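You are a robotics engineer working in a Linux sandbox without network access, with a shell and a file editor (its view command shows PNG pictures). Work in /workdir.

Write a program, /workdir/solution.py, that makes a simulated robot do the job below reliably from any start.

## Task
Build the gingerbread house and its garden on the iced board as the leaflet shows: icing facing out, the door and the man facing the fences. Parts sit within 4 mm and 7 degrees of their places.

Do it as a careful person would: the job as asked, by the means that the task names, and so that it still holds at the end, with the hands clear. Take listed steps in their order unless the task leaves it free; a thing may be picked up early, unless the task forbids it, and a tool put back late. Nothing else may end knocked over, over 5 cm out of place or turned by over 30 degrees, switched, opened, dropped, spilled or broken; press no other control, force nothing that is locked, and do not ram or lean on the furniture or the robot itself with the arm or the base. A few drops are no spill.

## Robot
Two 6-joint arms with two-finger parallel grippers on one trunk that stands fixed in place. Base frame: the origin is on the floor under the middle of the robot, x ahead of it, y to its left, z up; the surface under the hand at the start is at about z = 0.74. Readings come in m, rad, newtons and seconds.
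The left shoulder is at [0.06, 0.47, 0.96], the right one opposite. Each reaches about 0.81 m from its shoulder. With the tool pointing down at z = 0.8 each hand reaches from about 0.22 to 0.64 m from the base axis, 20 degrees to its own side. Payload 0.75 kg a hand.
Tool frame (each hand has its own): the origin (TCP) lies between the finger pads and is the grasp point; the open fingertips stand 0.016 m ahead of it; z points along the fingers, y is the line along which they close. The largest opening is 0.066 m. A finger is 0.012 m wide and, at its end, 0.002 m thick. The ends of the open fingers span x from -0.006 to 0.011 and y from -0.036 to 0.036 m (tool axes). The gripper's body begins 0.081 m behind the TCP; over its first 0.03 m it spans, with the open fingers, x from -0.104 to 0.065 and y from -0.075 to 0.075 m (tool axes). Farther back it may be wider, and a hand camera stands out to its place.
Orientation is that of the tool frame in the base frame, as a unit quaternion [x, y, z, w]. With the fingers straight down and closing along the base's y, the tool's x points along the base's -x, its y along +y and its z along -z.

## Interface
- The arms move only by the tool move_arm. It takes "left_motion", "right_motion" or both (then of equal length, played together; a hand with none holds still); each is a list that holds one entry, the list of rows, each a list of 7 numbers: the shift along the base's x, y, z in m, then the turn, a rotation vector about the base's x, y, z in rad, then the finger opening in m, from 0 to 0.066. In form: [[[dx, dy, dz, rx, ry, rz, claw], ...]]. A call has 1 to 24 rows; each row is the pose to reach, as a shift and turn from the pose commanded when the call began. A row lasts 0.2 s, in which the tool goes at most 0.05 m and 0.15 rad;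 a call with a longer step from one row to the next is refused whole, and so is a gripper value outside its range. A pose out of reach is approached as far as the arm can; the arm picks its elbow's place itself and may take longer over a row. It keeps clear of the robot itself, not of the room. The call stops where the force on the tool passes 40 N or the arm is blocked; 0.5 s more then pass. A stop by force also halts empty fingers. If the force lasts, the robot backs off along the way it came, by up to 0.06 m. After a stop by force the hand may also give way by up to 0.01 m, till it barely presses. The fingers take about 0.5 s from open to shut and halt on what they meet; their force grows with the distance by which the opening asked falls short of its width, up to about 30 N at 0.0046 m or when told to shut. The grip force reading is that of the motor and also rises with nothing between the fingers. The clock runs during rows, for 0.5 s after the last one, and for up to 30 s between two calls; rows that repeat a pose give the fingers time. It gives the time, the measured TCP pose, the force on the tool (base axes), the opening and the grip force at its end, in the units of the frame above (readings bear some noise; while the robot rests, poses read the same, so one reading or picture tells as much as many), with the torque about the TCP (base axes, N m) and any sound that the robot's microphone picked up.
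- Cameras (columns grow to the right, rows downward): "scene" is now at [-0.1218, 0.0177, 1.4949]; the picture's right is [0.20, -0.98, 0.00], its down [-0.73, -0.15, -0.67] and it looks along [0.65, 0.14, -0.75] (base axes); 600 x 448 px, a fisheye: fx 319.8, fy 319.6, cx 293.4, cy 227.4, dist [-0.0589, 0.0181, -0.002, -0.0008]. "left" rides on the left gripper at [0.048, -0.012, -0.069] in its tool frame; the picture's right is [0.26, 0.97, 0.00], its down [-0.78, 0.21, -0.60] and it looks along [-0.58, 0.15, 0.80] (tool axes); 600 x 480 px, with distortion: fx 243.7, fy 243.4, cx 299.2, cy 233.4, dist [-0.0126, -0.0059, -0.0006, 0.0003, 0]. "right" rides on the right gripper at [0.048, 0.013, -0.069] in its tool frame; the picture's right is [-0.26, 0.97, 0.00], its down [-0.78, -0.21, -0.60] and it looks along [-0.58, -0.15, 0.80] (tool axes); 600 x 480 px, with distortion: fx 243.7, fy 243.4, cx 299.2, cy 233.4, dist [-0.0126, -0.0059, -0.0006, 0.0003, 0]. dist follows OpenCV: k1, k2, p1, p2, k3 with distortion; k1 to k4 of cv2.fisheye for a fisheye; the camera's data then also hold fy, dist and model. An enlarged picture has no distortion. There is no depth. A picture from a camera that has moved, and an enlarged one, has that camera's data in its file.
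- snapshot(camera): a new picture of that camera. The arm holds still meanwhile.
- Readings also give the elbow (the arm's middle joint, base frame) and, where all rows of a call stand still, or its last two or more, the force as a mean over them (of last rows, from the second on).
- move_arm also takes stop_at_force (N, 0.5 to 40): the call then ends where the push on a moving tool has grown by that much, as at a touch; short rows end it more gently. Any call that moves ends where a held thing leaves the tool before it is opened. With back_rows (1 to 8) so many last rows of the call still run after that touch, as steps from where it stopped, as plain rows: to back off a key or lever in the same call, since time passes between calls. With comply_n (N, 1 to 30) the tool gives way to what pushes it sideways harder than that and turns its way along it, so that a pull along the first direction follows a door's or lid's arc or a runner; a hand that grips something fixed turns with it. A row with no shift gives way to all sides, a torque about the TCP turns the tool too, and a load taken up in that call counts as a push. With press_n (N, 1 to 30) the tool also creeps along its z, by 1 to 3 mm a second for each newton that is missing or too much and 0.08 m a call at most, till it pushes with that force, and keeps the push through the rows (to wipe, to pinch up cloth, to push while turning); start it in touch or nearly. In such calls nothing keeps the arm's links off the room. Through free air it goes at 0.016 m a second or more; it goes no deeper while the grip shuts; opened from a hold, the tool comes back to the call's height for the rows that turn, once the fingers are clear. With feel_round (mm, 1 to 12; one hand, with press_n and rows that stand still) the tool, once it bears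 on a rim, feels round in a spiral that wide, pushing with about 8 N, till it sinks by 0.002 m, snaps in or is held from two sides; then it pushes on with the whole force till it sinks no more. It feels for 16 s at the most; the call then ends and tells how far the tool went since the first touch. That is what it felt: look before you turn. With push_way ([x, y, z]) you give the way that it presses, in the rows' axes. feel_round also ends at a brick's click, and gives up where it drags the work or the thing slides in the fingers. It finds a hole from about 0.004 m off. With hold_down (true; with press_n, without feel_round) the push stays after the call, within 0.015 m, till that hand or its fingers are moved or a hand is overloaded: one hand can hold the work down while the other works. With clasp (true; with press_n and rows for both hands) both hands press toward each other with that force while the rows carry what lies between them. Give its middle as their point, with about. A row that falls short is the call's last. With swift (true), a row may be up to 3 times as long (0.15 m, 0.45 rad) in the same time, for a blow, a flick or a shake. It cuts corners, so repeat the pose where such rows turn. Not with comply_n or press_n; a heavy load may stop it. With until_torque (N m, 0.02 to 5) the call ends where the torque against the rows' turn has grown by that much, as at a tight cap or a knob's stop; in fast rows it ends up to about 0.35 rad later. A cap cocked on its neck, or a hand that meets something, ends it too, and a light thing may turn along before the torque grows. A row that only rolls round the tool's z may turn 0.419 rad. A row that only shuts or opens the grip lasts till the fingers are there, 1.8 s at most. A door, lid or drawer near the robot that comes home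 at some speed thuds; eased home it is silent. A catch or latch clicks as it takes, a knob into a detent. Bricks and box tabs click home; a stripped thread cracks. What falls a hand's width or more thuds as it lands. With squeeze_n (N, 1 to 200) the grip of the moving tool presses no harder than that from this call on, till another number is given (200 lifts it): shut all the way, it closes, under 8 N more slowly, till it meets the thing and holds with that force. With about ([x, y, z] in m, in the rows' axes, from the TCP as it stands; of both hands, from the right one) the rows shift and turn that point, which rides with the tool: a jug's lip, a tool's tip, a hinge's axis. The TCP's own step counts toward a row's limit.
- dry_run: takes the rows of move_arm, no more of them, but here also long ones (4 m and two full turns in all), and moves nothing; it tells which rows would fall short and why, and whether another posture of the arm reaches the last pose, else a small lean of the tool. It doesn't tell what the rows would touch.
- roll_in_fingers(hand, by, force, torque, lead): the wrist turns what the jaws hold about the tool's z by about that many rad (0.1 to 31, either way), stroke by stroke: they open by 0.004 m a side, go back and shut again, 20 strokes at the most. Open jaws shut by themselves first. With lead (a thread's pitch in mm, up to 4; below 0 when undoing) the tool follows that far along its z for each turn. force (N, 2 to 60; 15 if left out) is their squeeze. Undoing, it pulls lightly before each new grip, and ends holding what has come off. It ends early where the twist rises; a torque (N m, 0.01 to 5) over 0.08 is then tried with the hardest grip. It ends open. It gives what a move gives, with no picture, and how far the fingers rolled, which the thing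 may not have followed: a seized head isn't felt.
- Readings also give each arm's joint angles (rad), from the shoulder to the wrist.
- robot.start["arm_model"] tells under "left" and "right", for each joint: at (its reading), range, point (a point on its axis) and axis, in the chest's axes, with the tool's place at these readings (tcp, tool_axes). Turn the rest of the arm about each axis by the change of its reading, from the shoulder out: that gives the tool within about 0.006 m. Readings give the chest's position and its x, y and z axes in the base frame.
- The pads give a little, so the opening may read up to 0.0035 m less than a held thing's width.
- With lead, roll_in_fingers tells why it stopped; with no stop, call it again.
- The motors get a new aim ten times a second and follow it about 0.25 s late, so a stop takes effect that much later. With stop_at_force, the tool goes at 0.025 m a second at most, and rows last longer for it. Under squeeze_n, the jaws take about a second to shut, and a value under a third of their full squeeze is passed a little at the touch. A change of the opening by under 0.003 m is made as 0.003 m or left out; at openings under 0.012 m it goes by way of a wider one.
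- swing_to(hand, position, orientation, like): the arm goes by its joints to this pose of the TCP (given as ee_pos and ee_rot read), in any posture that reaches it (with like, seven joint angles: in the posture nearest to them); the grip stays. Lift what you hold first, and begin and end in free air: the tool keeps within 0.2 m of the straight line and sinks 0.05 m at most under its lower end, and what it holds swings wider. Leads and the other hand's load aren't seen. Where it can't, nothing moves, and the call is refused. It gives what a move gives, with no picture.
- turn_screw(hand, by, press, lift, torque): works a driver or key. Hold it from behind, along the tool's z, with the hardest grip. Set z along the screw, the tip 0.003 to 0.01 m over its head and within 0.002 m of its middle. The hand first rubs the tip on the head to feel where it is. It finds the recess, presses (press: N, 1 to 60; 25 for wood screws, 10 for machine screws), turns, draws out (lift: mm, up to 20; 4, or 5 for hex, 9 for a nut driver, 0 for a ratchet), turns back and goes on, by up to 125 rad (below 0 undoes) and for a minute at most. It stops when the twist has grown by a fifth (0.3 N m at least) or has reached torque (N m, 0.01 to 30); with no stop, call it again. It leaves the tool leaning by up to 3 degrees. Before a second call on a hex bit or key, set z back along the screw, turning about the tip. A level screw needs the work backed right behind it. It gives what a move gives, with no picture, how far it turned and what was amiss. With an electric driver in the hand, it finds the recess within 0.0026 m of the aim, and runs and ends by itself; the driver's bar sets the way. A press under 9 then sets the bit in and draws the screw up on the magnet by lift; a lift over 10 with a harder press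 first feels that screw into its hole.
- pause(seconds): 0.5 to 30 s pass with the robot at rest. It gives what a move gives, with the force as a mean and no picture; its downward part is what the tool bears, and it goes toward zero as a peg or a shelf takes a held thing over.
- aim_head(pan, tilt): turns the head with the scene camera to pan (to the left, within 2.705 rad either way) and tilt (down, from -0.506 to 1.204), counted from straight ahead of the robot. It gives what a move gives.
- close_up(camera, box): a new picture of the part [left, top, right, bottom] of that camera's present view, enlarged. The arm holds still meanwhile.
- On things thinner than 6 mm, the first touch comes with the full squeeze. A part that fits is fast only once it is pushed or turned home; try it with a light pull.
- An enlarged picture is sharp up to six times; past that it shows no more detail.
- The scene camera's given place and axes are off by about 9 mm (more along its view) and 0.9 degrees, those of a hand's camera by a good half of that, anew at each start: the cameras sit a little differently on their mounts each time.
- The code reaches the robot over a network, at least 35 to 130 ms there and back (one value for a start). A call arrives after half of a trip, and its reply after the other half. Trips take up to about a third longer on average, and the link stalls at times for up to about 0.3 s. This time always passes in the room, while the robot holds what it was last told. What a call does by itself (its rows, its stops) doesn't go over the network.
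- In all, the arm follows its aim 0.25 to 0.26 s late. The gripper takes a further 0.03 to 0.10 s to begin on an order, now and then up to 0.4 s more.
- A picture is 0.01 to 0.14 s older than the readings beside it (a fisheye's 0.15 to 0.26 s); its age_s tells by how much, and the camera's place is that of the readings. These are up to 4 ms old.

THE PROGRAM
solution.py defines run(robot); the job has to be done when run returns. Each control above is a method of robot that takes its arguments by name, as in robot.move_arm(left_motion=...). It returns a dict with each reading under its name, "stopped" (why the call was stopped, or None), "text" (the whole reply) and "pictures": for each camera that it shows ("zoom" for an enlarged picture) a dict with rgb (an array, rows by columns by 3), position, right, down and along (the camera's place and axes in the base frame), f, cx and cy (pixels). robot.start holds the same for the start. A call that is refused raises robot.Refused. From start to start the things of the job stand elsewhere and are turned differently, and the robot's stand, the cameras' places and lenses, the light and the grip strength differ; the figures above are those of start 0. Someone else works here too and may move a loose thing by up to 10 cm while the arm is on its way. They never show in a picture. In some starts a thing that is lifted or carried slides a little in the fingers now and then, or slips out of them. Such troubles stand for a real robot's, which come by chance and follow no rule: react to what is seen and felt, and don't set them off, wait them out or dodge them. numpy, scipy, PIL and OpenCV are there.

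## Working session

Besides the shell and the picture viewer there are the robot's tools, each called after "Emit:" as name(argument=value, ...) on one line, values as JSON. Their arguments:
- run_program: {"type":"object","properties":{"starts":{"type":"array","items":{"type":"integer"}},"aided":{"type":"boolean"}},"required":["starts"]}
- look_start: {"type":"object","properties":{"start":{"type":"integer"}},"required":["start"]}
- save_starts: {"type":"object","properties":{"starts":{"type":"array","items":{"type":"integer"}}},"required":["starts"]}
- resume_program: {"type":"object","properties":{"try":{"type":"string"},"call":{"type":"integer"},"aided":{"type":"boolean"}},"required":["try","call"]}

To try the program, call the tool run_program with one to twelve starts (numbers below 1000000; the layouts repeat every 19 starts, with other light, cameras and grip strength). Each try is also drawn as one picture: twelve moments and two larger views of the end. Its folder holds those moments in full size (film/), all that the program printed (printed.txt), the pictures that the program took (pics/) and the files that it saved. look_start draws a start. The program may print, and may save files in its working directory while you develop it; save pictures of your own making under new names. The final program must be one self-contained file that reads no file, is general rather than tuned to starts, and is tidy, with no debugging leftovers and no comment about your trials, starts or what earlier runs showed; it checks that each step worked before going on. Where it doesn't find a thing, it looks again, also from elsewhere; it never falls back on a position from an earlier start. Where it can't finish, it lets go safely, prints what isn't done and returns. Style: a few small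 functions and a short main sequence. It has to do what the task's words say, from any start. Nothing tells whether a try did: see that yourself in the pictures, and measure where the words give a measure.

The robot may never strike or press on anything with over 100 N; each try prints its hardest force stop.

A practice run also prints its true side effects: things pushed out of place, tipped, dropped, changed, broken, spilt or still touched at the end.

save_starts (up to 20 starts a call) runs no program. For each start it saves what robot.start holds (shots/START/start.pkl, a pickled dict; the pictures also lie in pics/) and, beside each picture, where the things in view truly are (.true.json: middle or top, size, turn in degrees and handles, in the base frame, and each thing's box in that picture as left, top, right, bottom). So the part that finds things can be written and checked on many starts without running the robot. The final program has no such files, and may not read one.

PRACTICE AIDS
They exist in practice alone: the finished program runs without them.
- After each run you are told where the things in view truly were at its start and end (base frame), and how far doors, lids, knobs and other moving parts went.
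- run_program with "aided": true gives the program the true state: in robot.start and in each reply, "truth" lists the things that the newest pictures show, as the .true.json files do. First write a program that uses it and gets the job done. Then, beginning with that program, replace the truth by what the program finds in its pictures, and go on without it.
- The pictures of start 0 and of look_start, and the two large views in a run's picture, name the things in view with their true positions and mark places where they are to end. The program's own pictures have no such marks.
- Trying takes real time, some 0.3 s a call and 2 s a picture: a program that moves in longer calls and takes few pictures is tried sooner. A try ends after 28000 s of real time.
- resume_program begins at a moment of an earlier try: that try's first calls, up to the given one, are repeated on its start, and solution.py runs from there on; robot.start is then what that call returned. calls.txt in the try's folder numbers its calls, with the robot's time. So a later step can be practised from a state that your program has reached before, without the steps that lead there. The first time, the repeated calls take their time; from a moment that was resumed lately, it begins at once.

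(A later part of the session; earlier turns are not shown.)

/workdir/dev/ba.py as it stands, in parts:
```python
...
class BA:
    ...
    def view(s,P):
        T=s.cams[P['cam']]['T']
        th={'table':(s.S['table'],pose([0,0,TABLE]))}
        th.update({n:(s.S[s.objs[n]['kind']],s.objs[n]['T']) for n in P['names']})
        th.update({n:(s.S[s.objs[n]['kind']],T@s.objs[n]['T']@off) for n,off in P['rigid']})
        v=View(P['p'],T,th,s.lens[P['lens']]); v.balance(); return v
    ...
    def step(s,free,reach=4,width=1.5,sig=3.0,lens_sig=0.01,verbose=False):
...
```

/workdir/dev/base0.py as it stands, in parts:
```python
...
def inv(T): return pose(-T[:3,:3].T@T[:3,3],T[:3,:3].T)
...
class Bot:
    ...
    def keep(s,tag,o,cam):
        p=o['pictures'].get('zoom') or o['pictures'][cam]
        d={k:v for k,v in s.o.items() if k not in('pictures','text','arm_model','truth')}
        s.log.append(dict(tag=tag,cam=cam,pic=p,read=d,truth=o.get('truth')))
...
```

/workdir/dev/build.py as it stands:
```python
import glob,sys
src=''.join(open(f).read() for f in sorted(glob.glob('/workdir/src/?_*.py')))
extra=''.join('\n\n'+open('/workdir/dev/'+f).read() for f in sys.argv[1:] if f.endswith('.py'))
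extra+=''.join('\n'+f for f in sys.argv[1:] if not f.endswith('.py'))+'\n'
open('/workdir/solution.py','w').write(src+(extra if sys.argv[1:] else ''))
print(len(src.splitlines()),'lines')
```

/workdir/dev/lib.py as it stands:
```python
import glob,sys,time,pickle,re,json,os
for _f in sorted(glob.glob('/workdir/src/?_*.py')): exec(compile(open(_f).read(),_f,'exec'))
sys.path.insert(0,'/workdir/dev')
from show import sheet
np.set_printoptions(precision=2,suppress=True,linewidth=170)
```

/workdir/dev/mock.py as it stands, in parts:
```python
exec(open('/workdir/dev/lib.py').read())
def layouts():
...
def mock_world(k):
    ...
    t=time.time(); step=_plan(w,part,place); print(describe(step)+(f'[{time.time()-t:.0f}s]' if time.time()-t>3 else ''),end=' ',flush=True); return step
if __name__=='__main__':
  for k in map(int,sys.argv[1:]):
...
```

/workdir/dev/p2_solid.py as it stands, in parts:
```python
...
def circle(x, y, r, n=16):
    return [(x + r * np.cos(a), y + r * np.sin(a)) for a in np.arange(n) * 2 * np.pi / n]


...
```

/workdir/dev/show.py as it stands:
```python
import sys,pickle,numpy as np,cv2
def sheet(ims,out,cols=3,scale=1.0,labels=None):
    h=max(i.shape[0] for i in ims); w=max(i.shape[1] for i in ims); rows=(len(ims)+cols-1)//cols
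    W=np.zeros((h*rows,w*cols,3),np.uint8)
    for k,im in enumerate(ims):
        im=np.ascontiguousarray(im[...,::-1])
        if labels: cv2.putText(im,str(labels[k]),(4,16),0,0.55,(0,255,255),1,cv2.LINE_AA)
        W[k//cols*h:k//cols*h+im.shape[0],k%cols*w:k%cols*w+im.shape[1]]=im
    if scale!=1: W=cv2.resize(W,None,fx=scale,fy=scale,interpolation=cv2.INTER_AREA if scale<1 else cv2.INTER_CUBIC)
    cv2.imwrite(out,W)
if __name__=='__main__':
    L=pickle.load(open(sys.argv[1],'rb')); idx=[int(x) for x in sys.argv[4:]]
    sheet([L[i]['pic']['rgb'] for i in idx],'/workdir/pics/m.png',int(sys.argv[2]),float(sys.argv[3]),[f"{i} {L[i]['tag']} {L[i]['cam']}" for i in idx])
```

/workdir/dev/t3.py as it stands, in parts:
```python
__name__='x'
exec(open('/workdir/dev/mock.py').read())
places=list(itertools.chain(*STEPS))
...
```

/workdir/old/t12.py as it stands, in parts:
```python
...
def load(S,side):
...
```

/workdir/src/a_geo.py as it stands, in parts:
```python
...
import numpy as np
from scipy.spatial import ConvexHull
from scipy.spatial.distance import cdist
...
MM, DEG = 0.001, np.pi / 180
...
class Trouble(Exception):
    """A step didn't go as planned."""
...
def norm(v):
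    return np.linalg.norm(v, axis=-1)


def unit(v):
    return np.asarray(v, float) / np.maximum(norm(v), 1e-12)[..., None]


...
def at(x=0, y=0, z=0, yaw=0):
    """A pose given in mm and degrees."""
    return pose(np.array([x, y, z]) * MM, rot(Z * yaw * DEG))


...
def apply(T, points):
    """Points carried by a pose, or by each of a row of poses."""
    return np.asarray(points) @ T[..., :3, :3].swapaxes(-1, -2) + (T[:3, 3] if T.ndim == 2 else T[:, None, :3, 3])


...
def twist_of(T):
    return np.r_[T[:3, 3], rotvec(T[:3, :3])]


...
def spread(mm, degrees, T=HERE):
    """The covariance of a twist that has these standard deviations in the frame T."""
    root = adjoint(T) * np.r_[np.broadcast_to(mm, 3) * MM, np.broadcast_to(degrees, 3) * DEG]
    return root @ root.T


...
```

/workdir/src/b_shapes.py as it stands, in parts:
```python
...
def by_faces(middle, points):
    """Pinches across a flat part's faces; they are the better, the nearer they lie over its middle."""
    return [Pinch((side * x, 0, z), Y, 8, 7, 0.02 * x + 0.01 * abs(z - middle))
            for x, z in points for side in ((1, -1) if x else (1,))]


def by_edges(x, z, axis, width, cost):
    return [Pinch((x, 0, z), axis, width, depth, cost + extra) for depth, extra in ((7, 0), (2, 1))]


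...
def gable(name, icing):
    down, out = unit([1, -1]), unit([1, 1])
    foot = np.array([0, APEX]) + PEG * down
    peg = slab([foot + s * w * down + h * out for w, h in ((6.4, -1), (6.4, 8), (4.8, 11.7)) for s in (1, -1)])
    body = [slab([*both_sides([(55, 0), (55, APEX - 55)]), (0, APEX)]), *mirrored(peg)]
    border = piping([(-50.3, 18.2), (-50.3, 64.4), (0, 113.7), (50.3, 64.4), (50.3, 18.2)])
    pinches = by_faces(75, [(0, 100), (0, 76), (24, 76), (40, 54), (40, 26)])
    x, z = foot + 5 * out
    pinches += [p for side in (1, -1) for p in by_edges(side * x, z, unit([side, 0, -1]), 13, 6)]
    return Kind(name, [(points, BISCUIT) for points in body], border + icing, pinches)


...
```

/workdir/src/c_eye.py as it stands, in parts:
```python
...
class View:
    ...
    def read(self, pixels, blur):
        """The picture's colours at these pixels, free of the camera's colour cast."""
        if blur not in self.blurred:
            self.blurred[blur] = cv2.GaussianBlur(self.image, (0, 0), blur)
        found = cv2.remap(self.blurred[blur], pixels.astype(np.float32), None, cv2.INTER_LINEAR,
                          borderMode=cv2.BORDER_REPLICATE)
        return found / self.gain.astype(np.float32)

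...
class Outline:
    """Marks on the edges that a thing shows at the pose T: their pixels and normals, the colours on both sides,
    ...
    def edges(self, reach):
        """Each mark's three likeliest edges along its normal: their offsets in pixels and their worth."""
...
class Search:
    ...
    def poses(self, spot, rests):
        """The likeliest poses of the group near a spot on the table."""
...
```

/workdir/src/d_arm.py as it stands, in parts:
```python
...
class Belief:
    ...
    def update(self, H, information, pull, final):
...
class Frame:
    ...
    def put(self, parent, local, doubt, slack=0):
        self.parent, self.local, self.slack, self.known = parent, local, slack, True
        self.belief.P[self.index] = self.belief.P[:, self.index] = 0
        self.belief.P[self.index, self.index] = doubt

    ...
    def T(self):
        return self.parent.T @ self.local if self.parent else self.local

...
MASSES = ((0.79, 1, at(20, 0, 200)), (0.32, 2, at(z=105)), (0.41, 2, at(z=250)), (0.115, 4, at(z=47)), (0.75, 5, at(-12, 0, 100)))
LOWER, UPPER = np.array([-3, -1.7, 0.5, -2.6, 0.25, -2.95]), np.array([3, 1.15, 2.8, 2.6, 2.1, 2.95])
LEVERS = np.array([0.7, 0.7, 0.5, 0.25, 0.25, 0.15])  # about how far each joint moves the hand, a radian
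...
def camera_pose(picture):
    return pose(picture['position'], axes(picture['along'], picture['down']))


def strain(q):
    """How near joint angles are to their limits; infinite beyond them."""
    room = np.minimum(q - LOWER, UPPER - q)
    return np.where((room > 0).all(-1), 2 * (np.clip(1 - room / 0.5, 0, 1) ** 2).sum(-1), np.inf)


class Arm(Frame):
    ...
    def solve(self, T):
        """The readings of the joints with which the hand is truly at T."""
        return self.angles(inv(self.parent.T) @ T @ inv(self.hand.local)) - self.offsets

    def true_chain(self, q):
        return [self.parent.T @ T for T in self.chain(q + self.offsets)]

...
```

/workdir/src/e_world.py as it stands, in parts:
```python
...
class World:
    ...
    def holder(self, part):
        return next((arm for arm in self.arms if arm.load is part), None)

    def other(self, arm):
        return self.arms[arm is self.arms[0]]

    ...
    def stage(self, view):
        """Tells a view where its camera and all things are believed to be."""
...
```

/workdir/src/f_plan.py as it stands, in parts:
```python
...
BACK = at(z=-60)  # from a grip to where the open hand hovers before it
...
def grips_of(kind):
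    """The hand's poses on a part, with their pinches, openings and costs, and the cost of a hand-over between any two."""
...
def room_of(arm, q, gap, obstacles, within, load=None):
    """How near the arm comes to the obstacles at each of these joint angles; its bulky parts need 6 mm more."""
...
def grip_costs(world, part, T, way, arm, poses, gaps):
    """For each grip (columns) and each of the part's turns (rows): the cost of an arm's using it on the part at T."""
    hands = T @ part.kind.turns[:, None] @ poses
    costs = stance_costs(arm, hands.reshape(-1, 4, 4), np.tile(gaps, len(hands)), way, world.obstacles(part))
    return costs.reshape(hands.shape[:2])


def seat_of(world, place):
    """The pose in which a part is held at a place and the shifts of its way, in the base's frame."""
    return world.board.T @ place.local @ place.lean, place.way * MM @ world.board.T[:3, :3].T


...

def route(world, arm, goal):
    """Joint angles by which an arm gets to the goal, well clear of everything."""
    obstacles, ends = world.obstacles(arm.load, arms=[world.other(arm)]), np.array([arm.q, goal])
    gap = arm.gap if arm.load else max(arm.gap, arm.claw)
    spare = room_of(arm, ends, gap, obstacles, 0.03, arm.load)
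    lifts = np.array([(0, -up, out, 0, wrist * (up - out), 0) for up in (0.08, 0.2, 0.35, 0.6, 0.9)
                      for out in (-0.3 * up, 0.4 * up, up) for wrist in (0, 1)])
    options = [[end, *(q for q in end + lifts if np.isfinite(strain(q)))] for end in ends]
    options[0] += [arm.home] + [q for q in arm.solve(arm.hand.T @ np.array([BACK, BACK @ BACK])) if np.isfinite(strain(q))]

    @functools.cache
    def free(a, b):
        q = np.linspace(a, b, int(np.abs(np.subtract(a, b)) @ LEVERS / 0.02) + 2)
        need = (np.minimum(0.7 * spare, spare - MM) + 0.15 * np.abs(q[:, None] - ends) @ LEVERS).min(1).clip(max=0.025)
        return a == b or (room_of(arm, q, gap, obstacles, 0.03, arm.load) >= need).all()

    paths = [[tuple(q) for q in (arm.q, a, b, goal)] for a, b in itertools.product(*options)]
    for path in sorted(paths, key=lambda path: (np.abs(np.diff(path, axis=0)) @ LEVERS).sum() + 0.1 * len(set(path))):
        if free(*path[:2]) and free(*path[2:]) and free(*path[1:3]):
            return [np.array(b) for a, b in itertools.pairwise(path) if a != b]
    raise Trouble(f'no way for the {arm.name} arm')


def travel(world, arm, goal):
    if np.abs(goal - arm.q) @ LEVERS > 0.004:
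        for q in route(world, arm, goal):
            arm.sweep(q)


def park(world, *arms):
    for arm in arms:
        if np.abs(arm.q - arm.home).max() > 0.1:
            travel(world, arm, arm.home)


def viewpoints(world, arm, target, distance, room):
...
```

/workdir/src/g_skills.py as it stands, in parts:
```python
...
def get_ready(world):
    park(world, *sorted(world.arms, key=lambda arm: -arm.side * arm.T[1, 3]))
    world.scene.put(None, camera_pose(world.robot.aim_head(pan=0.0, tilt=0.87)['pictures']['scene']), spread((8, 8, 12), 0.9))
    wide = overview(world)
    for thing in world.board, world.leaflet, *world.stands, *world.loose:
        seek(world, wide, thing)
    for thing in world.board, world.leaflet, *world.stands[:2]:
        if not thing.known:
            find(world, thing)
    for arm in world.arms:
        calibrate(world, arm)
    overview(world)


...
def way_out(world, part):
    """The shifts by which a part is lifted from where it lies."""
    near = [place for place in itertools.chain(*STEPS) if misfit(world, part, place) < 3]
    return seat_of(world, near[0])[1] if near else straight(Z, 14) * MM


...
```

```bash
cd /workdir; timeout 100 python - <<'EOF'
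def sub(f,a,b,n=1):
    t=open('src/'+f).read(); assert t.count(a)>=1,(f,a); open('src/'+f,'w').write(t.replace(a,b) if n==0 else t.replace(a,b,n))
t=open('src/f_plan.py').read()
a=t.index("def route"); b=t.index("def travel")
t=t[:a]+'''def route(world, arm, goal):
    """Joint angles by which an arm gets to the goal. It keeps the clearer of all things, the farther it is from both ends."""
    obstacles, ends = world.obstacles(arm.load, arms=[world.other(arm)]), np.array([arm.q, goal])
    gap = arm.gap if arm.load else max(arm.gap, arm.claw)
    spare = room_of(arm, ends, gap, obstacles, 0.03, arm.load)

    def free(q):
        need = (np.minimum(0.7 * spare, spare - MM) + 0.1 * np.abs(q[:, None] - ends) @ LEVERS).min(1).clip(max=0.022)
        return room_of(arm, q, gap, obstacles, 0.025, arm.load) >= need

    chance, hands = np.random.default_rng(0), arm.true_chain(ends)[-1]
    nodes = [arm.home, *arm.solve(hands @ BACK), *arm.solve(at(z=60) @ hands), *arm.solve(at(z=120) @ hands)]
    nodes += [end + (0, -up, out * up, 0, 0, 0) for end in (*ends, ends.mean(0)) for up in (0.1, 0.2, 0.35, 0.6) for out in (0, 0.7)]
    for count in 0, 15, 100:
        nodes += [chance.normal(end, (0.3, 0.3, 0.3, 0.3, 0.3, 0.2)) - (0, 0.2, 0, 0, 0, 0) for end in (*ends, ends.mean(0)) for _ in range(count)]
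        q = np.array([node for node in nodes if np.isfinite(strain(node))])
        q = np.vstack([ends, q[free(q)]])
        lengths, passed = np.abs(q[:, None] - q) @ LEVERS + 0.1, set()
        for _ in range(150):
            before, path = dijkstra(lengths, indices=1, return_predecessors=True)[1], [0]
            while path[-1] >= 0:
                path.append(before[path[-1]])
            if len(path) == 2:
                break
            for a, b in itertools.pairwise(path[:-1]):
                if (a, b) not in passed and not free(np.linspace(q[a], q[b], int(lengths[a, b] / 0.02))).all():
                    lengths[a, b] = lengths[b, a] = np.inf
                    break
                passed.add((a, b))
            else:
                return q[path[1:-1]]
    raise Trouble(f'no way for the {arm.name} arm')


'''+t[b:]
open('src/f_plan.py','w').write(t)
sub('a_geo.py',"from scipy.spatial import ConvexHull","from scipy.sparse.csgraph import dijkstra\nfrom scipy.spatial import ConvexHull")
sub('b_shapes.py',"(40, 54), (40, 26)])\n    x, z = foot + 5 * out\n    pinches += [p for side in (1, -1) for p in by_edges(side * x, z, unit([side, 0, -1]), 13, 6)]\n","(42, 54), (42, 28), (0, 12), (30, 12)])\n")
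sub('b_shapes.py',"    pinches = by_faces(75, [(0, 100), (0, 76), (24, 76), (42, 54)","    pinches = by_faces(75, [(0, 104), (0, 78), (26, 78), (42, 54)")
t=open('dev/mock.py').read()
t=t.replace("if __name__=='__main__':","""_route=route
def route(w,arm,goal):
    t=time.time()
    try: r=_route(w,arm,goal)
    except Trouble:
        obs=w.obstacles(arm.load,arms=[w.other(arm)]); print('ROUTEFAIL',arm.q,goal,room_of(arm,np.array([arm.q,goal]),arm.gap if arm.load else max(arm.gap,arm.claw),obs,0.03,arm.load)/MM,w.other(arm).q); raise SystemExit
    if time.time()-t>1.5 or len(r)>3: print('{route %d %.0fs}'%(len(r),time.time()-t),end=' ')
    return r
if __name__=='__main__':""")
open('dev/mock.py','w').write(t)
EOF
(timeout 550 python dev/mock.py 0 9 > /tmp/a.txt 2>&1 &  timeout 550 python dev/mock.py 7 8 > /tmp/b.txt 2>&1; wait); cat /tmp/a.txt /tmp/b.txt | uniq | cut -c1-1500
```

```text
== layout 0 unknown: []
WINDOW no grip gets the window gable to its place
no grip gets the window gable to its place
FAILED the window gable doesn't get to its place
  time 12 s, sim 0 s, looks 0
== layout 9 unknown: []
WINDOW no grip gets the window gable to its place
no grip gets the window gable to its place
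FAILED the window gable doesn't get to its place
  time 8 s, sim 0 s, looks 0
== layout 7 unknown: []
WINDOW no grip gets the window gable to its place
no grip gets the window gable to its place
FAILED the window gable doesn't get to its place
  time 11 s, sim 0 s, looks 0
== layout 8 unknown: []
WINDOW pick:l(0,78,w8) put_:l0(z-1.0) DOOR G pick:l(0,78,w8) put_:l0(z-1.0) SIDE W pick:l(0,50,w8) put_:l0(z-1.0) SIDE W pick:l(31,55,w8) put_:l0(z-0.9) ROOF pick:l(0,20,w22) put_:lYARD(z-1.0) pick:r(0,20,w22) put_:r0(z-1.0) {route 4 0s} ROOF pick:l(0,20,w22) put_:l0(z-0.7) CANDY  pick:r(0,0,w13) put_:r0(z-0.9) TREE pick:r(0,64,w8) hand:r(-10,25,w8) put_:l0(z-0.7) TREE pick:r(0,47,w8) put_:r0(z-0.9) RED LO pick:r(0,38,w4) hand:r(0,63,w24) put_:l0(z-0.9) YELLOW no grip gets the yellow lollipop to its place
no grip gets the yellow lollipop to its place
FAILED the yellow lollipop doesn't get to its place
  time 67 s, sim 428 s, looks 100
```

```bash
cd /workdir; cat > dev/t4.py <<'EOF'
__name__='x'
exec(open('/workdir/dev/mock.py').read())
k=int(sys.argv[1]); w=mock_world(k)
part=next(t for t in w.things if t.kind is WINDOW); g=grips_of(WINDOW); place=STEPS[0][0]
tilt=np.degrees(np.arctan2(-g.poses[:,0,2],-g.poses[:,2,2])).round()
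def show(name,c):
    d={}
    for i in np.flatnonzero(np.isfinite(c)): d.setdefault(g.pinches[i].point[::2],[]).append('%d%s:%.1f'%(tilt[i],'u' if g.poses[i,2,0]>0 else 'd',c[i]))
    print(name); [print('   ',p,' '.join(v)) for p,v in d.items()]
for arm in w.arms:
    show('pick '+arm.name,grip_costs(w,part,part.T,way_out(w,part),arm,g.poses,g.gaps).min(0))
    show('put '+arm.name,grip_costs(w,part,*seat_of(w,place),arm,g.poses,g.gaps).min(0))
EOF
timeout 100 python dev/t4.py 9; grep -A20 "START 8" lay.txt | grep -i "lolli\|stand\|candy"
```

```text
pick left
put left
pick right
put right
   candy stick                [0.43, -0.418, 0.758] [0.013, 0.013, 0.126] -128.0 90 [0.752, 0.765] {}
   red lollipop               [0.525, -0.063, 0.752] [0.024, 0.024, 0.075] 28.0 90 [0.736, 0.769] {}
   wall stand                 [0.419, 0.269, 0.751] [0.132, 0.25, 0.023] -95.0 0 [0.74, 0.762] {}
   yellow lollipop            [0.211, -0.173, 0.748] [0.024, 0.024, 0.075] -180.0 81 [0.726, 0.77] {}
   candy stick                [0.42, -0.474, 0.758] [0.013, 0.013, 0.126] -56.0 90 [0.752, 0.765] {}
```

```bash
cd /workdir; sed -i 's/np.array(\[3, 1.15, 2.8, 2.6, 2.1, 2.95\])/np.array([3, 1.2, 2.8, 2.6, 2.1, 2.95])/' src/d_arm.py
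timeout 100 python - <<'EOF'
def sub(f,a,b,n=1):
    t=open('src/'+f).read(); assert t.count(a)>=1,(f,a); open('src/'+f,'w').write(t.replace(a,b) if n==0 else t.replace(a,b,n))
sub('g_skills.py',"""    world.scene.put(None, camera_pose(world.robot.aim_head(pan=0.0, tilt=0.87)['pictures']['scene']), spread((8, 8, 12), 0.9))
""","""    world.robot.aim_head(pan=0.0, tilt=0.87)
    world.scene.put(None, camera_pose(world.robot.snapshot(camera='scene')['pictures']['scene']), spread((8, 8, 12), 0.9))
""")
EOF
cat > dev/keep.py <<'EOF'
import pickle, time, traceback, io, zlib, base64
_KINDS={k.name:k for k in (BOARD,LEAFLET,DOOR,WINDOW,SIDE,TREE,MAN,FENCE,ROOF,CANDY,RED_LOLLY,YELLOW_LOLLY,*STANDS)}
_REG={**{('K',n):k for n,k in _KINDS.items()},**{('L',n):k.look for n,k in _KINDS.items()},**{('C',n):k.core for n,k in _KINDS.items()},
      ('S','G'):GROUND,('S','T'):TRUNK,('S','F'):FOREARM,('S','U'):UPPER_ARM}
_IDS={id(v):k for k,v in _REG.items()}
_CLS={c.__name__:c for c in (World,Frame,Arm,Belief,Solid,View,Pinch,Place,Match)}
class _P(pickle.Pickler):
    def persistent_id(s,o):
        if type(o).__name__=='_Robot': return ('R',)
        if isinstance(o,type) and _CLS.get(o.__name__) is o: return ('T',o.__name__)
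        if isinstance(o,np.ndarray) and o.ndim==3 and o.shape[2]==3 and o.size>100000: return ('I',o.shape)
        return _IDS.get(id(o))
    def reducer_override(s,o):
        if _CLS.get(type(o).__name__) is type(o):
            if isinstance(o,tuple): return tuple.__new__,(type(o),tuple(o))
            return object.__new__,(type(o),),o.__dict__
        return NotImplemented
def _dumps(o):
    b=io.BytesIO(); _P(b).dump(o); return zlib.compress(b.getvalue(),1)
def _loads(b,robot=None):
    class U(pickle.Unpickler):
        def persistent_load(s,k):
            return robot if k[0]=='R' else _CLS[k[1]] if k[0]=='T' else np.zeros(k[1],np.uint8) if k[0]=='I' else _REG[k]
    return U(io.BytesIO(zlib.decompress(b))).load()
EOF
cat > dev/wrap.py <<'EOF'
_G=dict(calls=[],meas=[],cks={},notes=[],n=0,truth=None,t=0)
def _say(*a): print('[%d]'%_G['n'],*a); _G['notes'].append((_G['n'],' '.join(map(str,a))))
class _Robot:
    def __init__(s,r): s.r=r; s.start=r.start; s.Refused=r.Refused
    def __getattr__(s,name):
        def call(**kw):
            _G['n']+=1
            try: o=getattr(s.r,name)(**kw)
            except s.Refused as e: _G['calls'].append((_G['n'],name,kw,dict(refused=str(e)))); raise
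            _G['truth']=o.get('truth',_G['truth']); _G['t']=o.get('time',_G['t'])
            _G['calls'].append((_G['n'],name,kw,{k:({c:{a:b for a,b in p.items() if a!='rgb'} for c,p in v.items()} if k=='pictures' else v) for k,v in o.items()}))
            return o
        return call
def _name(t): return t.kind.name if t.kind else 'fingers'
_picture=World.picture
def _pic(w,*a,**k):
    v=_picture(w,*a,**k); v.n=_G['n']; return v
World.picture=_pic
_measure=measure
def measure(w,view,thing,*a,**k):
    before=_dumps((w,view.__class__,{x:y for x,y in view.__dict__.items() if x not in('blurred','solids')},thing,a,k)) if _G.get('full',1) else None
    _G['fits']=[]; t0=time.process_time(); T0=thing.T.copy()
    r=_measure(w,view,thing,*a,**k)
    _G['meas'].append(dict(n=view.n,name=_name(thing),cam=view.camera.name,r=r,fits=_G['fits'],before=before,T0=T0,T=thing.T.copy(),camT=view.camera.T.copy(),
        board=w.board.T.copy(),truth=_G['truth'],cpu=time.process_time()-t0,held=bool(w.holder(thing))))
    return r
_fit=fit
def fit(*a,**k):
    m=_fit(*a,**k); _G.setdefault('fits',[]).append((m.share,m.count,m.twist)); return m
def _ck(w,tag): _G['cks'][_G['n']]=(tag,_dumps(w))
_plan=plan
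def plan(w,part,place):
    _ck(w,'plan '+part.kind.name); step=_plan(w,part,place)
    if _G.get('verbose',1): _G['notes'].append((_G['n'],'%s %s %s'%(step[0].__name__,step[1].name,part.kind.name)))
    return step
_get_ready=get_ready
def get_ready(w):
    _G['w']=w
    if not _G.get('resumed'): _get_ready(w); _ck(w,'ready')
_World=World
_run=run
def _main(robot): _run(robot)
def _resume(run_dir,n):
    _G.update(resumed=pickle.load(open(f'/workdir/runs/{run_dir}/log.pkl','rb'))['cks'][n][1],n=n) if isinstance(run_dir,str) else _G.update(resumed=base64.b64decode(run_dir),n=n)
def World(robot):
    return _loads(_G['resumed'],robot) if _G.get('resumed') else _World(robot)
_print=print
def print(*a):
    _print(*((('[%d]'%_G['n'],) if not str(a[0]).startswith('[') else ())+a))
    if not str(a[0]).startswith('['): _G['notes'].append((_G['n'],'!! '+' '.join(map(str,a))))
def run(robot):
    t0=time.time(); np.set_printoptions(precision=2,suppress=True,linewidth=200)
    _G['start']={k:v for k,v in robot.start.items() if k!='pictures'}
    try: _main(_Robot(robot))
    except BaseException: _print(traceback.format_exc()[-1500:])
    w=_G.pop('w',None)
    if w: _ck(w,'end')
    _print('calls %d sim %.0f s real %.0f s cpu %.0f s'%(_G['n'],_G['t'],time.time()-t0,time.process_time()))
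    pickle.dump(_G,open('log.pkl','wb'))
EOF
cat > dev/x1.py <<'EOF'
def _main(robot):
    w=World(robot); get_ready(w)
    for t in w.things:
        if t.parent is None: _say(t.kind.name,t.known,np.round(apply(t.T,t.kind.core.centre)*1000),round(np.degrees(np.arctan2(t.T[1,0],t.T[0,0]))))
    for a in w.arms: _say(a.name,np.degrees(a.offsets))
EOF
python dev/build.py keep.py wrap.py x1.py; timeout 60 python -c "import solution"
```

```text
1633 lines
```

Emit:
run_program(starts=[13,0,9,8], aided=true)

```text
start 13: the program ran to its end; ended at 45 s after 27 calls; force stops 0; side effects: none; picture: runs/007_start13/film.png
truly, at the start (base frame, m): iced board middle [0.427, -0.007, 0.756], turned -90.0 degrees; gingerbread door gable middle [0.47, 0.229, 0.812], turned -91.0 degrees; gingerbread window gable middle [0.541, 0.228, 0.812], turned -91.0 degrees; gingerbread side wall middle [0.331, 0.232, 0.783], turned -91.0 degrees; gingerbread side wall middle [0.401, 0.23, 0.783], turned -91.0 degrees; gingerbread roof middle [0.347, 0.391, 0.754], turned -90.0 degrees; gingerbread roof middle [0.565, 0.474, 0.754], turned 73.0 degrees; biscuit tree middle [0.556, -0.258, 0.793], turned -98.0 degrees; biscuit tree middle [0.545, -0.342, 0.793], turned -98.0 degrees; gingerbread man middle [0.466, -0.289, 0.786], turned -98.0 degrees; wafer fence middle [0.387, -0.236, 0.772], turned -98.0 degrees; wafer fence middle [0.376, -0.319, 0.772], turned -98.0 degrees; red lollipop middle [0.592, -0.409, 0.748], turned 136.0 degrees; yellow lollipop middle [0.595, -0.19, 0.753], turned 145.0 degrees; candy stick middle [0.34, -0.431, 0.758], turned -115.0 degrees; wall stand middle [0.436, 0.23, 0.751], turned -91.0 degrees
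truly, at the end (base frame, m): iced board middle [0.427, -0.007, 0.756], turned -90.0 degrees; gingerbread door gable middle [0.47, 0.229, 0.812], turned -91.0 degrees; gingerbread window gable middle [0.541, 0.228, 0.812], turned -91.0 degrees; gingerbread side wall middle [0.331, 0.232, 0.783], turned -91.0 degrees; gingerbread side wall middle [0.401, 0.23, 0.783], turned -91.0 degrees; gingerbread roof middle [0.347, 0.391, 0.754], turned -90.0 degrees; gingerbread roof middle [0.565, 0.474, 0.754], turned 73.0 degrees; biscuit tree middle [0.556, -0.258, 0.793], turned -98.0 degrees; biscuit tree middle [0.545, -0.342, 0.793], turned -98.0 degrees; gingerbread man middle [0.466, -0.289, 0.786], turned -98.0 degrees; wafer fence middle [0.387, -0.236, 0.772], turned -98.0 degrees; wafer fence middle [0.376, -0.319, 0.772], turned -98.0 degrees; red lollipop middle [0.592, -0.409, 0.748], turned 136.0 degrees; candy stick middle [0.34, -0.431, 0.758], turned -115.0 degrees; wall stand middle [0.436, 0.23, 0.751], turned -91.0 degrees; trimmings stand middle [0.466, -0.289, 0.754], turned -98.0 degrees
Traceback (most recent call last):
  File "solution.py", line 1715, in run
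    try: _main(_Robot(robot))
         ~~~~~^^^^^^^^^^^^^^^
  File "solution.py", line 1724, in _main
    w=World(robot); get_ready(w)
                    ~~~~~~~~~^^^
  File "solution.py", line 1700, in get_ready
    if not _G.get('resumed'): _get_ready(w); _ck(w,'ready')
                              ~~~~~~~~~~^^^
  File "solution.py", line 1419, in get_ready
    calibrate(world, arm)
    ~~~~~~~~~^^^^^^^^^^^^
  File "solution.py", line 1401, in calibrate
    travel(world, arm, tried[-1])
    ~~~~~~^^^^^^^^^^^^^^^^^^^^^^^
  File "solution.py", line 1341, in travel
    arm.sweep(q)
    ~~~~~~~~~^^^
  File "solution.py", line 951, in sweep
    self.drive(path[1:][np.searchsorted(rows, shares / shares[-1] * rows[-1]).clip(max=198)], 1)
    ~~~~~~~~~~^^^^^^^^^^^^^^^^^^^^^^^^^^^^^^^^^^^^^^^^^^^^^^^^^^^^^^^^^^^^^^^^^^^^^^^^^^^^^^^^^^
  File "solution.py", line 942, in drive
    self.play(aims[k:k + 24])
    ~~~~~~~~~^^^^^^^^^^^^^^^^
  File "solution.py", line 923, in play
    reply = self.robot.move_arm(**{self.name + '_motion': [rows]}, **options)
  File "solution.py", line 1669, in call
    try: o=getattr(s.r,name)(**kw)
           ~~~~~~~~~~~~~~~~~^^^^^^
Refused: row 1 steps farther than a row can; nothing moved

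calls 27 sim 45 s real 131 s cpu 19 s

start 0: the program ran to its end; ended at 104 s after 49 calls; force stops 0; side effects: none; picture: runs/007_start0/film.png
truly, at the start (base frame, m): iced board middle [0.498, -0.078, 0.756], turned -90.0 degrees; gingerbread door gable middle [0.552, 0.199, 0.812], turned -85.0 degrees; gingerbread window gable middle [0.623, 0.206, 0.812], turned -85.0 degrees; gingerbread side wall middle [0.413, 0.187, 0.783], turned -85.0 degrees; gingerbread side wall middle [0.483, 0.193, 0.783], turned -85.0 degrees; gingerbread roof middle [0.405, 0.412, 0.754], turned -114.0 degrees; gingerbread roof middle [0.749, 0.36, 0.754], turned 51.0 degrees; biscuit tree middle [0.625, -0.343, 0.793], turned -98.0 degrees; biscuit tree middle [0.613, -0.426, 0.793], turned -98.0 degrees; gingerbread man middle [0.535, -0.372, 0.786], turned -98.0 degrees; wafer fence middle [0.457, -0.319, 0.772], turned -98.0 degrees; wafer fence middle [0.445, -0.402, 0.772], turned -98.0 degrees; red lollipop middle [0.799, -0.422, 0.748], turned 64.0 degrees; yellow lollipop middle [0.498, -0.486, 0.748], turned 122.0 degrees; candy stick middle [0.57, -0.519, 0.758], turned -94.0 degrees; trimmings stand middle [0.535, -0.372, 0.754], turned -98.0 degrees
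truly, at the end (base frame, m): iced board middle [0.498, -0.078, 0.756], turned -90.0 degrees; gingerbread door gable middle [0.552, 0.199, 0.812], turned -85.0 degrees; gingerbread window gable middle [0.623, 0.206, 0.812], turned -85.0 degrees; gingerbread side wall middle [0.413, 0.187, 0.783], turned -85.0 degrees; gingerbread side wall middle [0.483, 0.193, 0.783], turned -85.0 degrees; gingerbread roof middle [0.405, 0.412, 0.754], turned -114.0 degrees; gingerbread roof middle [0.749, 0.36, 0.754], turned 51.0 degrees; biscuit tree middle [0.625, -0.343, 0.793], turned -98.0 degrees; biscuit tree middle [0.613, -0.426, 0.793], turned -98.0 degrees; gingerbread man middle [0.535, -0.372, 0.786], turned -98.0 degrees; wafer fence middle [0.457, -0.319, 0.772], turned -98.0 degrees; wafer fence middle [0.445, -0.402, 0.772], turned -98.0 degrees; red lollipop middle [0.799, -0.422, 0.748], turned 64.0 degrees; yellow lollipop middle [0.498, -0.486, 0.748], turned 122.0 degrees; candy stick middle [0.57, -0.519, 0.758], turned -94.0 degrees
[49] iced board True [501. -82. 755.] -91
[49] leaflet True [784. -87. 880.] -90
[49] wall stand True [524. 192. 751.] -86
[49] trimmings stand True [ 535. -378.  753.] -99
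[49] candy rest True [ 570. -526.  747.] 85
[49] roof True [413. 411. 753.] -114
[49] roof True [756. 353. 753.] 51
[49] red lollipop False [ 0.  0. 37.] 0
[49] yellow lollipop True [ 496. -492.  748.] -47
[49] left [-0.24  0.12 -0.35  1.95 -2.09 -1.07]
[49] right [-0.85 -0.21  0.37  0.44  0.37  1.75]
calls 49 sim 104 s real 262 s cpu 17 s

start 9: the program ran to its end; ended at 0 s after 1 calls; force stops 0; side effects: none; picture: runs/007_start9/film.png
truly, at the start (base frame, m): iced board middle [0.533, -0.042, 0.756], turned -90.0 degrees; gingerbread door gable middle [0.579, 0.214, 0.812], turned -100.0 degrees; gingerbread window gable middle [0.649, 0.202, 0.812], turned -100.0 degrees; gingerbread side wall middle [0.442, 0.238, 0.783], turned -100.0 degrees; gingerbread side wall middle [0.511, 0.226, 0.783], turned -100.0 degrees; gingerbread roof middle [0.418, 0.406, 0.754], turned -31.0 degrees; gingerbread roof middle [0.771, 0.365, 0.754], turned -11.0 degrees; biscuit tree middle [0.651, -0.302, 0.793], turned -101.0 degrees; biscuit tree middle [0.635, -0.385, 0.793], turned -101.0 degrees; gingerbread man middle [0.559, -0.328, 0.786], turned -101.0 degrees; wafer fence middle [0.484, -0.27, 0.772], turned -101.0 degrees; wafer fence middle [0.468, -0.353, 0.772], turned -101.0 degrees; red lollipop middle [0.436, -0.396, 0.754], turned 41.0 degrees; yellow lollipop middle [0.483, -0.219, 0.748], turned -86.0 degrees; candy stick middle [0.42, -0.474, 0.758], turned -56.0 degrees; wall stand middle [0.545, 0.22, 0.751], turned -100.0 degrees
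truly, at the end (base frame, m): iced board middle [0.533, -0.042, 0.756], turned -90.0 degrees; gingerbread door gable middle [0.579, 0.214, 0.812], turned -100.0 degrees; gingerbread window gable middle [0.649, 0.202, 0.812], turned -100.0 degrees; gingerbread side wall middle [0.442, 0.238, 0.783], turned -100.0 degrees; gingerbread side wall middle [0.511, 0.226, 0.783], turned -100.0 degrees; gingerbread roof middle [0.418, 0.406, 0.754], turned -31.0 degrees; gingerbread roof middle [0.771, 0.365, 0.754], turned -11.0 degrees; biscuit tree middle [0.651, -0.302, 0.793], turned -101.0 degrees; biscuit tree middle [0.635, -0.385, 0.793], turned -101.0 degrees; gingerbread man middle [0.559, -0.328, 0.786], turned -101.0 degrees; wafer fence middle [0.484, -0.27, 0.772], turned -101.0 degrees; wafer fence middle [0.468, -0.353, 0.772], turned -101.0 degrees; red lollipop middle [0.436, -0.396, 0.754], turned 41.0 degrees; yellow lollipop middle [0.483, -0.219, 0.748], turned -86.0 degrees; candy stick middle [0.42, -0.474, 0.758], turned -56.0 degrees; wall stand middle [0.545, 0.22, 0.751], turned -100.0 degrees
main(_Robot(robot))
         ~~~~~^^^^^^^^^^^^^^^
  File "solution.py", line 1724, in _main
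    w=World(robot); get_ready(w)
                    ~~~~~~~~~^^^
  File "solution.py", line 1700, in get_ready
    if not _G.get('resumed'): _get_ready(w); _ck(w,'ready')
                              ~~~~~~~~~~^^^
  File "solution.py", line 1409, in get_ready
    park(world, *sorted(world.arms, key=lambda arm: -arm.side * arm.T[1, 3]))
    ~~~~^^^^^^^^^^^^^^^^^^^^^^^^^^^^^^^^^^^^^^^^^^^^^^^^^^^^^^^^^^^^^^^^^^^^^
  File "solution.py", line 1347, in park
    travel(world, arm, arm.home)
    ~~~~~~^^^^^^^^^^^^^^^^^^^^^^
  File "solution.py", line 1341, in travel
    arm.sweep(q)
    ~~~~~~~~~^^^
  File "solution.py", line 951, in sweep
    self.drive(path[1:][np.searchsorted(rows, shares / shares[-1] * rows[-1]).clip(max=198)], 1)
    ~~~~~~~~~~^^^^^^^^^^^^^^^^^^^^^^^^^^^^^^^^^^^^^^^^^^^^^^^^^^^^^^^^^^^^^^^^^^^^^^^^^^^^^^^^^^
  File "solution.py", line 942, in drive
    self.play(aims[k:k + 24])
    ~~~~~~~~~^^^^^^^^^^^^^^^^
  File "solution.py", line 923, in play
    reply = self.robot.move_arm(**{self.name + '_motion': [rows]}, **options)
  File "solution.py", line 1669, in call
    try: o=getattr(s.r,name)(**kw)
           ~~~~~~~~~~~~~~~~~^^^^^^
           ~~~~~~~~~~~~^^
Refused: 0.0661 is not a number from 0 to 0.066

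calls 1 sim 0 s real 0 s cpu 1 s

start 8: the program ran to its end; ended at 122 s after 57 calls; force stops 0; side effects: none; picture: runs/007_start8/film.png
truly, at the start (base frame, m): iced board middle [0.392, 0.028, 0.756], turned -90.0 degrees; gingerbread door gable middle [0.453, 0.266, 0.812], turned -95.0 degrees; gingerbread window gable middle [0.524, 0.259, 0.812], turned -95.0 degrees; gingerbread side wall middle [0.315, 0.279, 0.783], turned -95.0 degrees; gingerbread side wall middle [0.384, 0.272, 0.783], turned -95.0 degrees; gingerbread roof middle [0.338, 0.443, 0.754], turned -121.0 degrees; gingerbread roof middle [0.5, 0.518, 0.754], turned 13.0 degrees; biscuit tree middle [0.485, -0.212, 0.793], turned -84.0 degrees; biscuit tree middle [0.493, -0.296, 0.793], turned -84.0 degrees; gingerbread man middle [0.404, -0.262, 0.786], turned -84.0 degrees; wafer fence middle [0.315, -0.229, 0.772], turned -84.0 degrees; wafer fence middle [0.324, -0.313, 0.772], turned -84.0 degrees; red lollipop middle [0.525, -0.063, 0.752], turned 28.0 degrees; yellow lollipop middle [0.211, -0.173, 0.748], turned -180.0 degrees; candy stick middle [0.43, -0.418, 0.758], turned -128.0 degrees; wall stand middle [0.419, 0.269, 0.751], turned -95.0 degrees
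truly, at the end (base frame, m): iced board middle [0.392, 0.028, 0.756], turned -90.0 degrees; gingerbread door gable middle [0.453, 0.266, 0.812], turned -95.0 degrees; gingerbread window gable middle [0.524, 0.259, 0.812], turned -95.0 degrees; gingerbread side wall middle [0.315, 0.279, 0.783], turned -95.0 degrees; gingerbread side wall middle [0.384, 0.272, 0.783], turned -95.0 degrees; gingerbread roof middle [0.338, 0.443, 0.754], turned -121.0 degrees; gingerbread roof middle [0.5, 0.518, 0.754], turned 13.0 degrees; biscuit tree middle [0.485, -0.212, 0.793], turned -84.0 degrees; biscuit tree middle [0.493, -0.296, 0.793], turned -84.0 degrees; gingerbread man middle [0.404, -0.262, 0.786], turned -84.0 degrees; wafer fence middle [0.315, -0.229, 0.772], turned -84.0 degrees; wafer fence middle [0.324, -0.313, 0.772], turned -84.0 degrees; red lollipop middle [0.525, -0.063, 0.752], turned 28.0 degrees; yellow lollipop middle [0.211, -0.173, 0.748], turned -180.0 degrees; candy stick middle [0.43, -0.418, 0.758], turned -128.0 degrees; candy rest middle [0.43, -0.418, 0.748], turned -128.0 degrees
[57] iced board True [393.  27. 755.] -90
[57] leaflet True [676.  26. 880.] -87
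[57] wall stand True [420. 268. 751.] -95
[57] trimmings stand True [ 403. -264.  753.] -85
[57] candy rest False [521. 296. 746.] 111
[57] roof True [339. 443. 754.] 59
[57] roof True [502. 517. 753.] 12
[57] red lollipop False [649. -53. 748.] 111
[57] yellow lollipop True [ 205. -220.  758.] 149
[57] left [ 0.12  0.03 -0.04  0.02 -0.24  0.87]
[57] right [ 0.92  0.14  0.07 -3.13 -0.52  2.46]
calls 57 sim 122 s real 304 s cpu 19 s
```

```bash
cd /workdir; cat > dev/ana.py <<'EOF'
exec(open('/workdir/dev/lib.py').read()); exec(open('/workdir/dev/keep.py').read())
def rundir(r):
    if os.path.isdir('/workdir/runs/'+r): return '/workdir/runs/'+r
    a,b=r.split(':'); return '/workdir/runs/%03d_start%s'%(int(a),b)
def load(r):
    G=pickle.load(open(rundir(r)+'/log.pkl','rb')); G['dir']=rundir(r); return G
def image(G,n):
    f=glob.glob(G['dir']+'/pics/%03d_*.png'%(n+1))
    return cv2.imread(f[0])[...,::-1]
def restore(G,m):
    w,cls,d,thing,a,k=_loads(m['before']); v=object.__new__(View); v.__dict__.update(d); v.blurred={}
    v.image=image(G,m['n']).astype(np.float32); w.stage(v); return w,v,thing,a,k
def overlay(v,things,im=None,reach=3):
    im=np.ascontiguousarray(v.image.astype(np.uint8)) if im is None else im
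    for t in things:
        o=Outline(v,t,t.T,700)
        if len(o.points)==0: continue
        off,wt=o.edges(reach); ok=((np.abs(off)<1.3)&(wt>0.15)).any(1)
        for p,k in zip(o.pixels,ok): cv2.circle(im,(int(p[0]*16),int(p[1]*16)),14,(0,255,0) if k else (255,0,255),-1,cv2.LINE_AA,4)
    return im
def line(i,m):
    c=_KINDS[m['name']].core.centre if m['name'] in _KINDS else np.zeros(3)
    d=apply(inv(m['T0'])@m['T'],c)-c
    return '%d:n%d %s %s%s %s %s'%(i,m['n'],m['cam'][0],m['name'][:9],'*' if m['held'] else '',{True:'+',False:'NO',None:'none'}[m['r']],
        ' '.join('%.2f/%d'%f[:2] for f in m['fits']))+(' d%.1f,%.1f'%(norm(d)/MM,norm(twist_of(inv(m['T0'])@m['T'])[3:])/DEG) if m['r'] else '')
if __name__=='__main__':
    G=load(sys.argv[1]); cmd=sys.argv[2]
    if cmd=='ls':
        lo,hi=(int(sys.argv[3]),int(sys.argv[4])) if len(sys.argv)>3 else (0,1e9)
        items=[(m['n'],0,line(i,m)) for i,m in enumerate(G['meas'])]+[(n,1,'\n#%d %s\n'%(n,t)) for n,t in G['notes']]
        print(' | '.join(t for n,_,t in sorted(items,key=lambda x:x[:2]) if lo<=n<=hi).replace('| \n','\n').replace('\n | ','\n').replace('\n\n','\n'))
    if cmd=='see':
        ims=[];lab=[]
        for i in sys.argv[5:]:
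            m=G['meas'][int(i.rstrip('br'))]; w,v,t,a,k=restore(G,m)
            if i[-1] not in 'br':
                r=measure(w,v,t,*a,**k); w.stage(v)
            ims.append(overlay(v,[t]) if i[-1]!='r' else v.image.astype(np.uint8)); lab.append(line(int(i.rstrip('br')),m))
        sheet(ims,'/workdir/pics/m.png',int(sys.argv[3]),float(sys.argv[4]),lab)
EOF
for s in 13 0 8; do timeout 100 python dev/ana.py 7:$s ls | grep -v '^#'; done; timeout 60 python - <<'EOF'
import pickle,numpy as np
np.set_printoptions(precision=3,suppress=True)
G=pickle.load(open('runs/007_start13/log.pkl','rb'))
for c in G['calls'][-3:]:
    print(c[0],c[1],np.array(c[2].get('left_motion',[[0]])[0])[[0,-1]],c[3].get('left_joint angles'),c[3].get('text','')[:0])
print(list(G['calls'][-2][3].keys()))
EOF
```

```text
0:n6 s iced boar + 0.90/450 0.90/450 0.88/119 0.88/119 0.87/113 d12.5,0.5 | 1:n7 s leaflet + 0.88/119 0.88/56 0.09/324 0.09/307 0.18/366 d12.0,7.8 | 2:n8 s wall stan NO 0.18/366 0.10/450 0.08/442 0.09/397 | 3:n9 s wall stan NO 0.10/450 | 4:n10 s wall stan + 0.76/419 0.71/450 0.71/450 0.62/447 d0.9,0.7 | 5:n11 s trimmings + 0.71/450 0.11/196 0.09/204 0.18/118 d1.4,2.0 | 6:n12 s candy res NO 0.18/118 0.71/199 0.72/201 0.71/199 | 7:n13 s candy res + 0.72/201 0.94/450 0.92/450 0.92/450 d0.9,0.6 | 8:n14 s roof + 0.94/450 0.88/450 0.89/450 0.87/450 d0.9,0.4 | 9:n15 s roof + 0.89/450 0.46/154 0.43/129 0.43/129 d1.0,1.2 | 10:n18 s red lolli NO 0.46/154 0.91/160 0.80/133 0.80/133 | 11:n19 s yellow lo + 0.91/160 d0.4,0.8 | 12:n21 l fingers + 0.90/385 0.90/382 d0.0,0.0 | 13:n22 l iced boar + 0.82/450 0.92/450 d5.4,0.3 | 14:n24 l fingers + 0.95/295 d0.1,0.0 | 15:n25 l iced boar + 0.88/450 0.89/450 d1.7,0.1
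0:n6 s iced boar + 0.88/450 0.87/450 0.79/57 0.90/72 0.72/58 d2.0,5.6 | 1:n7 s leaflet + 0.90/72 0.93/122 0.75/450 0.76/450 d8.0,4.9 | 2:n8 s wall stan + 0.76/450 0.79/442 0.74/450 0.74/450 0.66/450 d5.3,0.6 | 3:n9 s trimmings + 0.74/450 0.09/117 0.08/119 0.15/122 d3.0,1.3 | 4:n10 s candy res NO 0.15/122 0.78/203 0.76/205 0.77/217 | 5:n11 s candy res + 0.78/203 0.93/450 0.93/450 0.93/450 d0.7,0.7 | 6:n12 s roof + 0.93/450 0.91/450 0.89/450 0.91/450 d1.6,0.6 | 7:n13 s roof + 0.91/450 0.83/120 0.92/121 0.82/135 d0.4,0.6 | 8:n17 s yellow lo + 0.92/121 d0.4,1.1 | 9:n19 l fingers + 0.76/450 0.77/450 d0.0,0.0 | 10:n20 l iced boar + 0.84/443 0.89/450 d10.1,0.5 | 11:n22 l fingers + 0.92/347 d0.1,0.0 | 12:n23 l iced boar + 0.89/450 d0.8,0.1 | 13:n27 l iced boar + 0.95/450 d0.9,0.1 | 14:n29 l iced boar + 0.85/450 d0.1,0.0 | 15:n32 l iced boar + 0.88/450 d0.1,0.0 | 16:n35 r fingers + 0.67/450 0.67/450 d0.0,0.0 | 17:n36 r iced boar + 0.87/450 0.87/450 d4.7,0.4 | 18:n38 r fingers + 0.87/331 d0.0,0.0 | 19:n39 r iced boar + 0.90/450 d1.7,0.1 | 20:n43 r iced boar + 0.95/450 d0.3,0.1 | 21:n45 r iced boar + 0.85/450 d0.4,0.0 | 22:n47 r iced boar + 0.92/450 d0.2,0.0 
 
 
 
 
 
 
 
 
 
 

0:n6 s iced boar + 0.86/309 0.90/450 0.75/55 0.72/123 0.57/119 d21.4,0.9 | 1:n7 s leaflet + 0.75/55 0.59/122 0.18/372 0.18/372 d4.4,1.7 | 2:n8 s wall stan NO 0.18/372 0.87/417 0.84/421 | 3:n9 s wall stan + 0.87/417 0.73/391 0.74/426 0.62/443 d4.4,0.1 | 4:n10 s trimmings + 0.74/426 0.08/113 0.12/121 0.11/202 d3.3,1.2 | 5:n11 s candy res NO 0.12/121 0.14/217 0.15/220 0.14/217 | 6:n12 s candy res NO 0.15/220 0.00/6 0.00/0 0.00/0 | 7:n13 s candy res none 0.00/6 0.93/450 0.93/450 0.93/450 | 8:n14 s roof + 0.93/450 0.89/450 0.88/450 0.88/450 d0.9,1.6 | 9:n15 s roof + 0.89/450 d1.6,0.2 | 10:n16 s red lolli NO 0.25/141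 | 11:n17 s red lolli NO 0.17/151 | 12:n18 s red lolli none 0.30/23 0.38/37 0.51/41 0.51/39 | 13:n19 s yellow lo + 0.51/39 d1.7,2.0 | 14:n21 l fingers + 0.67/450 0.66/450 d0.0,0.0 | 15:n22 l iced boar + 0.86/450 d2.0,0.0 | 16:n25 l fingers + 0.82/287 d0.2,0.1 | 17:n26 l iced boar + 0.89/450 d0.4,0.2 | 18:n29 l iced boar + 0.86/450 d0.3,0.0 | 19:n33 l iced boar + 0.88/450 d0.6,0.1 | 20:n36 l iced boar + 0.91/450 d0.4,0.0 | 21:n39 r fingers NO 0.48/411 | 22:n40 r iced boar + 0.88/450 0.88/450 d0.9,0.1 | 23:n43 r fingers + 0.97/263 0.97/271 d5.1,0.5 | 24:n44 r iced boar + 0.88/450 d0.6,0.1 | 25:n48 r iced boar + 0.95/450 d0.3,0.0 | 26:n52 r iced boar + 0.89/450 d0.2,0.0 | 27:n54 r iced boar + 0.94/450 d0.5,0.1 
 
 
 
 
 
 
 
 
 
 

25 close_up [0 0] None 
26 move_arm [[ 0.    -0.003  0.006 -0.005 -0.006 -0.008  0.066]
 [-0.03  -0.026 -0.023  1.131 -0.337 -2.473  0.066]] [1.185, 0.771, 0.0, 0.932, -0.452, 1.309, 0.335] 
27 move_arm [[-0.002  0.002 -0.017  0.085 -0.012 -0.125  0.066]
 [-0.037 -0.017 -0.027  1.558  0.134 -2.139  0.066]] None 
['stopped', 'text', 'time', 'left_ee_pos', 'left_ee_rot', 'left_wrist_force', 'left_moment', 'left_finger_gap', 'left_gripper_force', 'left_joint angles', 'left_elbow', 'right_ee_pos', 'right_ee_rot', 'right_wrist_force', 'right_moment', 'right_finger_gap', 'right_gripper_force', 'right_joint angles', 'right_elbow', "left joints allow a turn about the tool's z of", 'chest position', 'chest axes', 'head pan, tilt', 'truth', 'pictures']
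```

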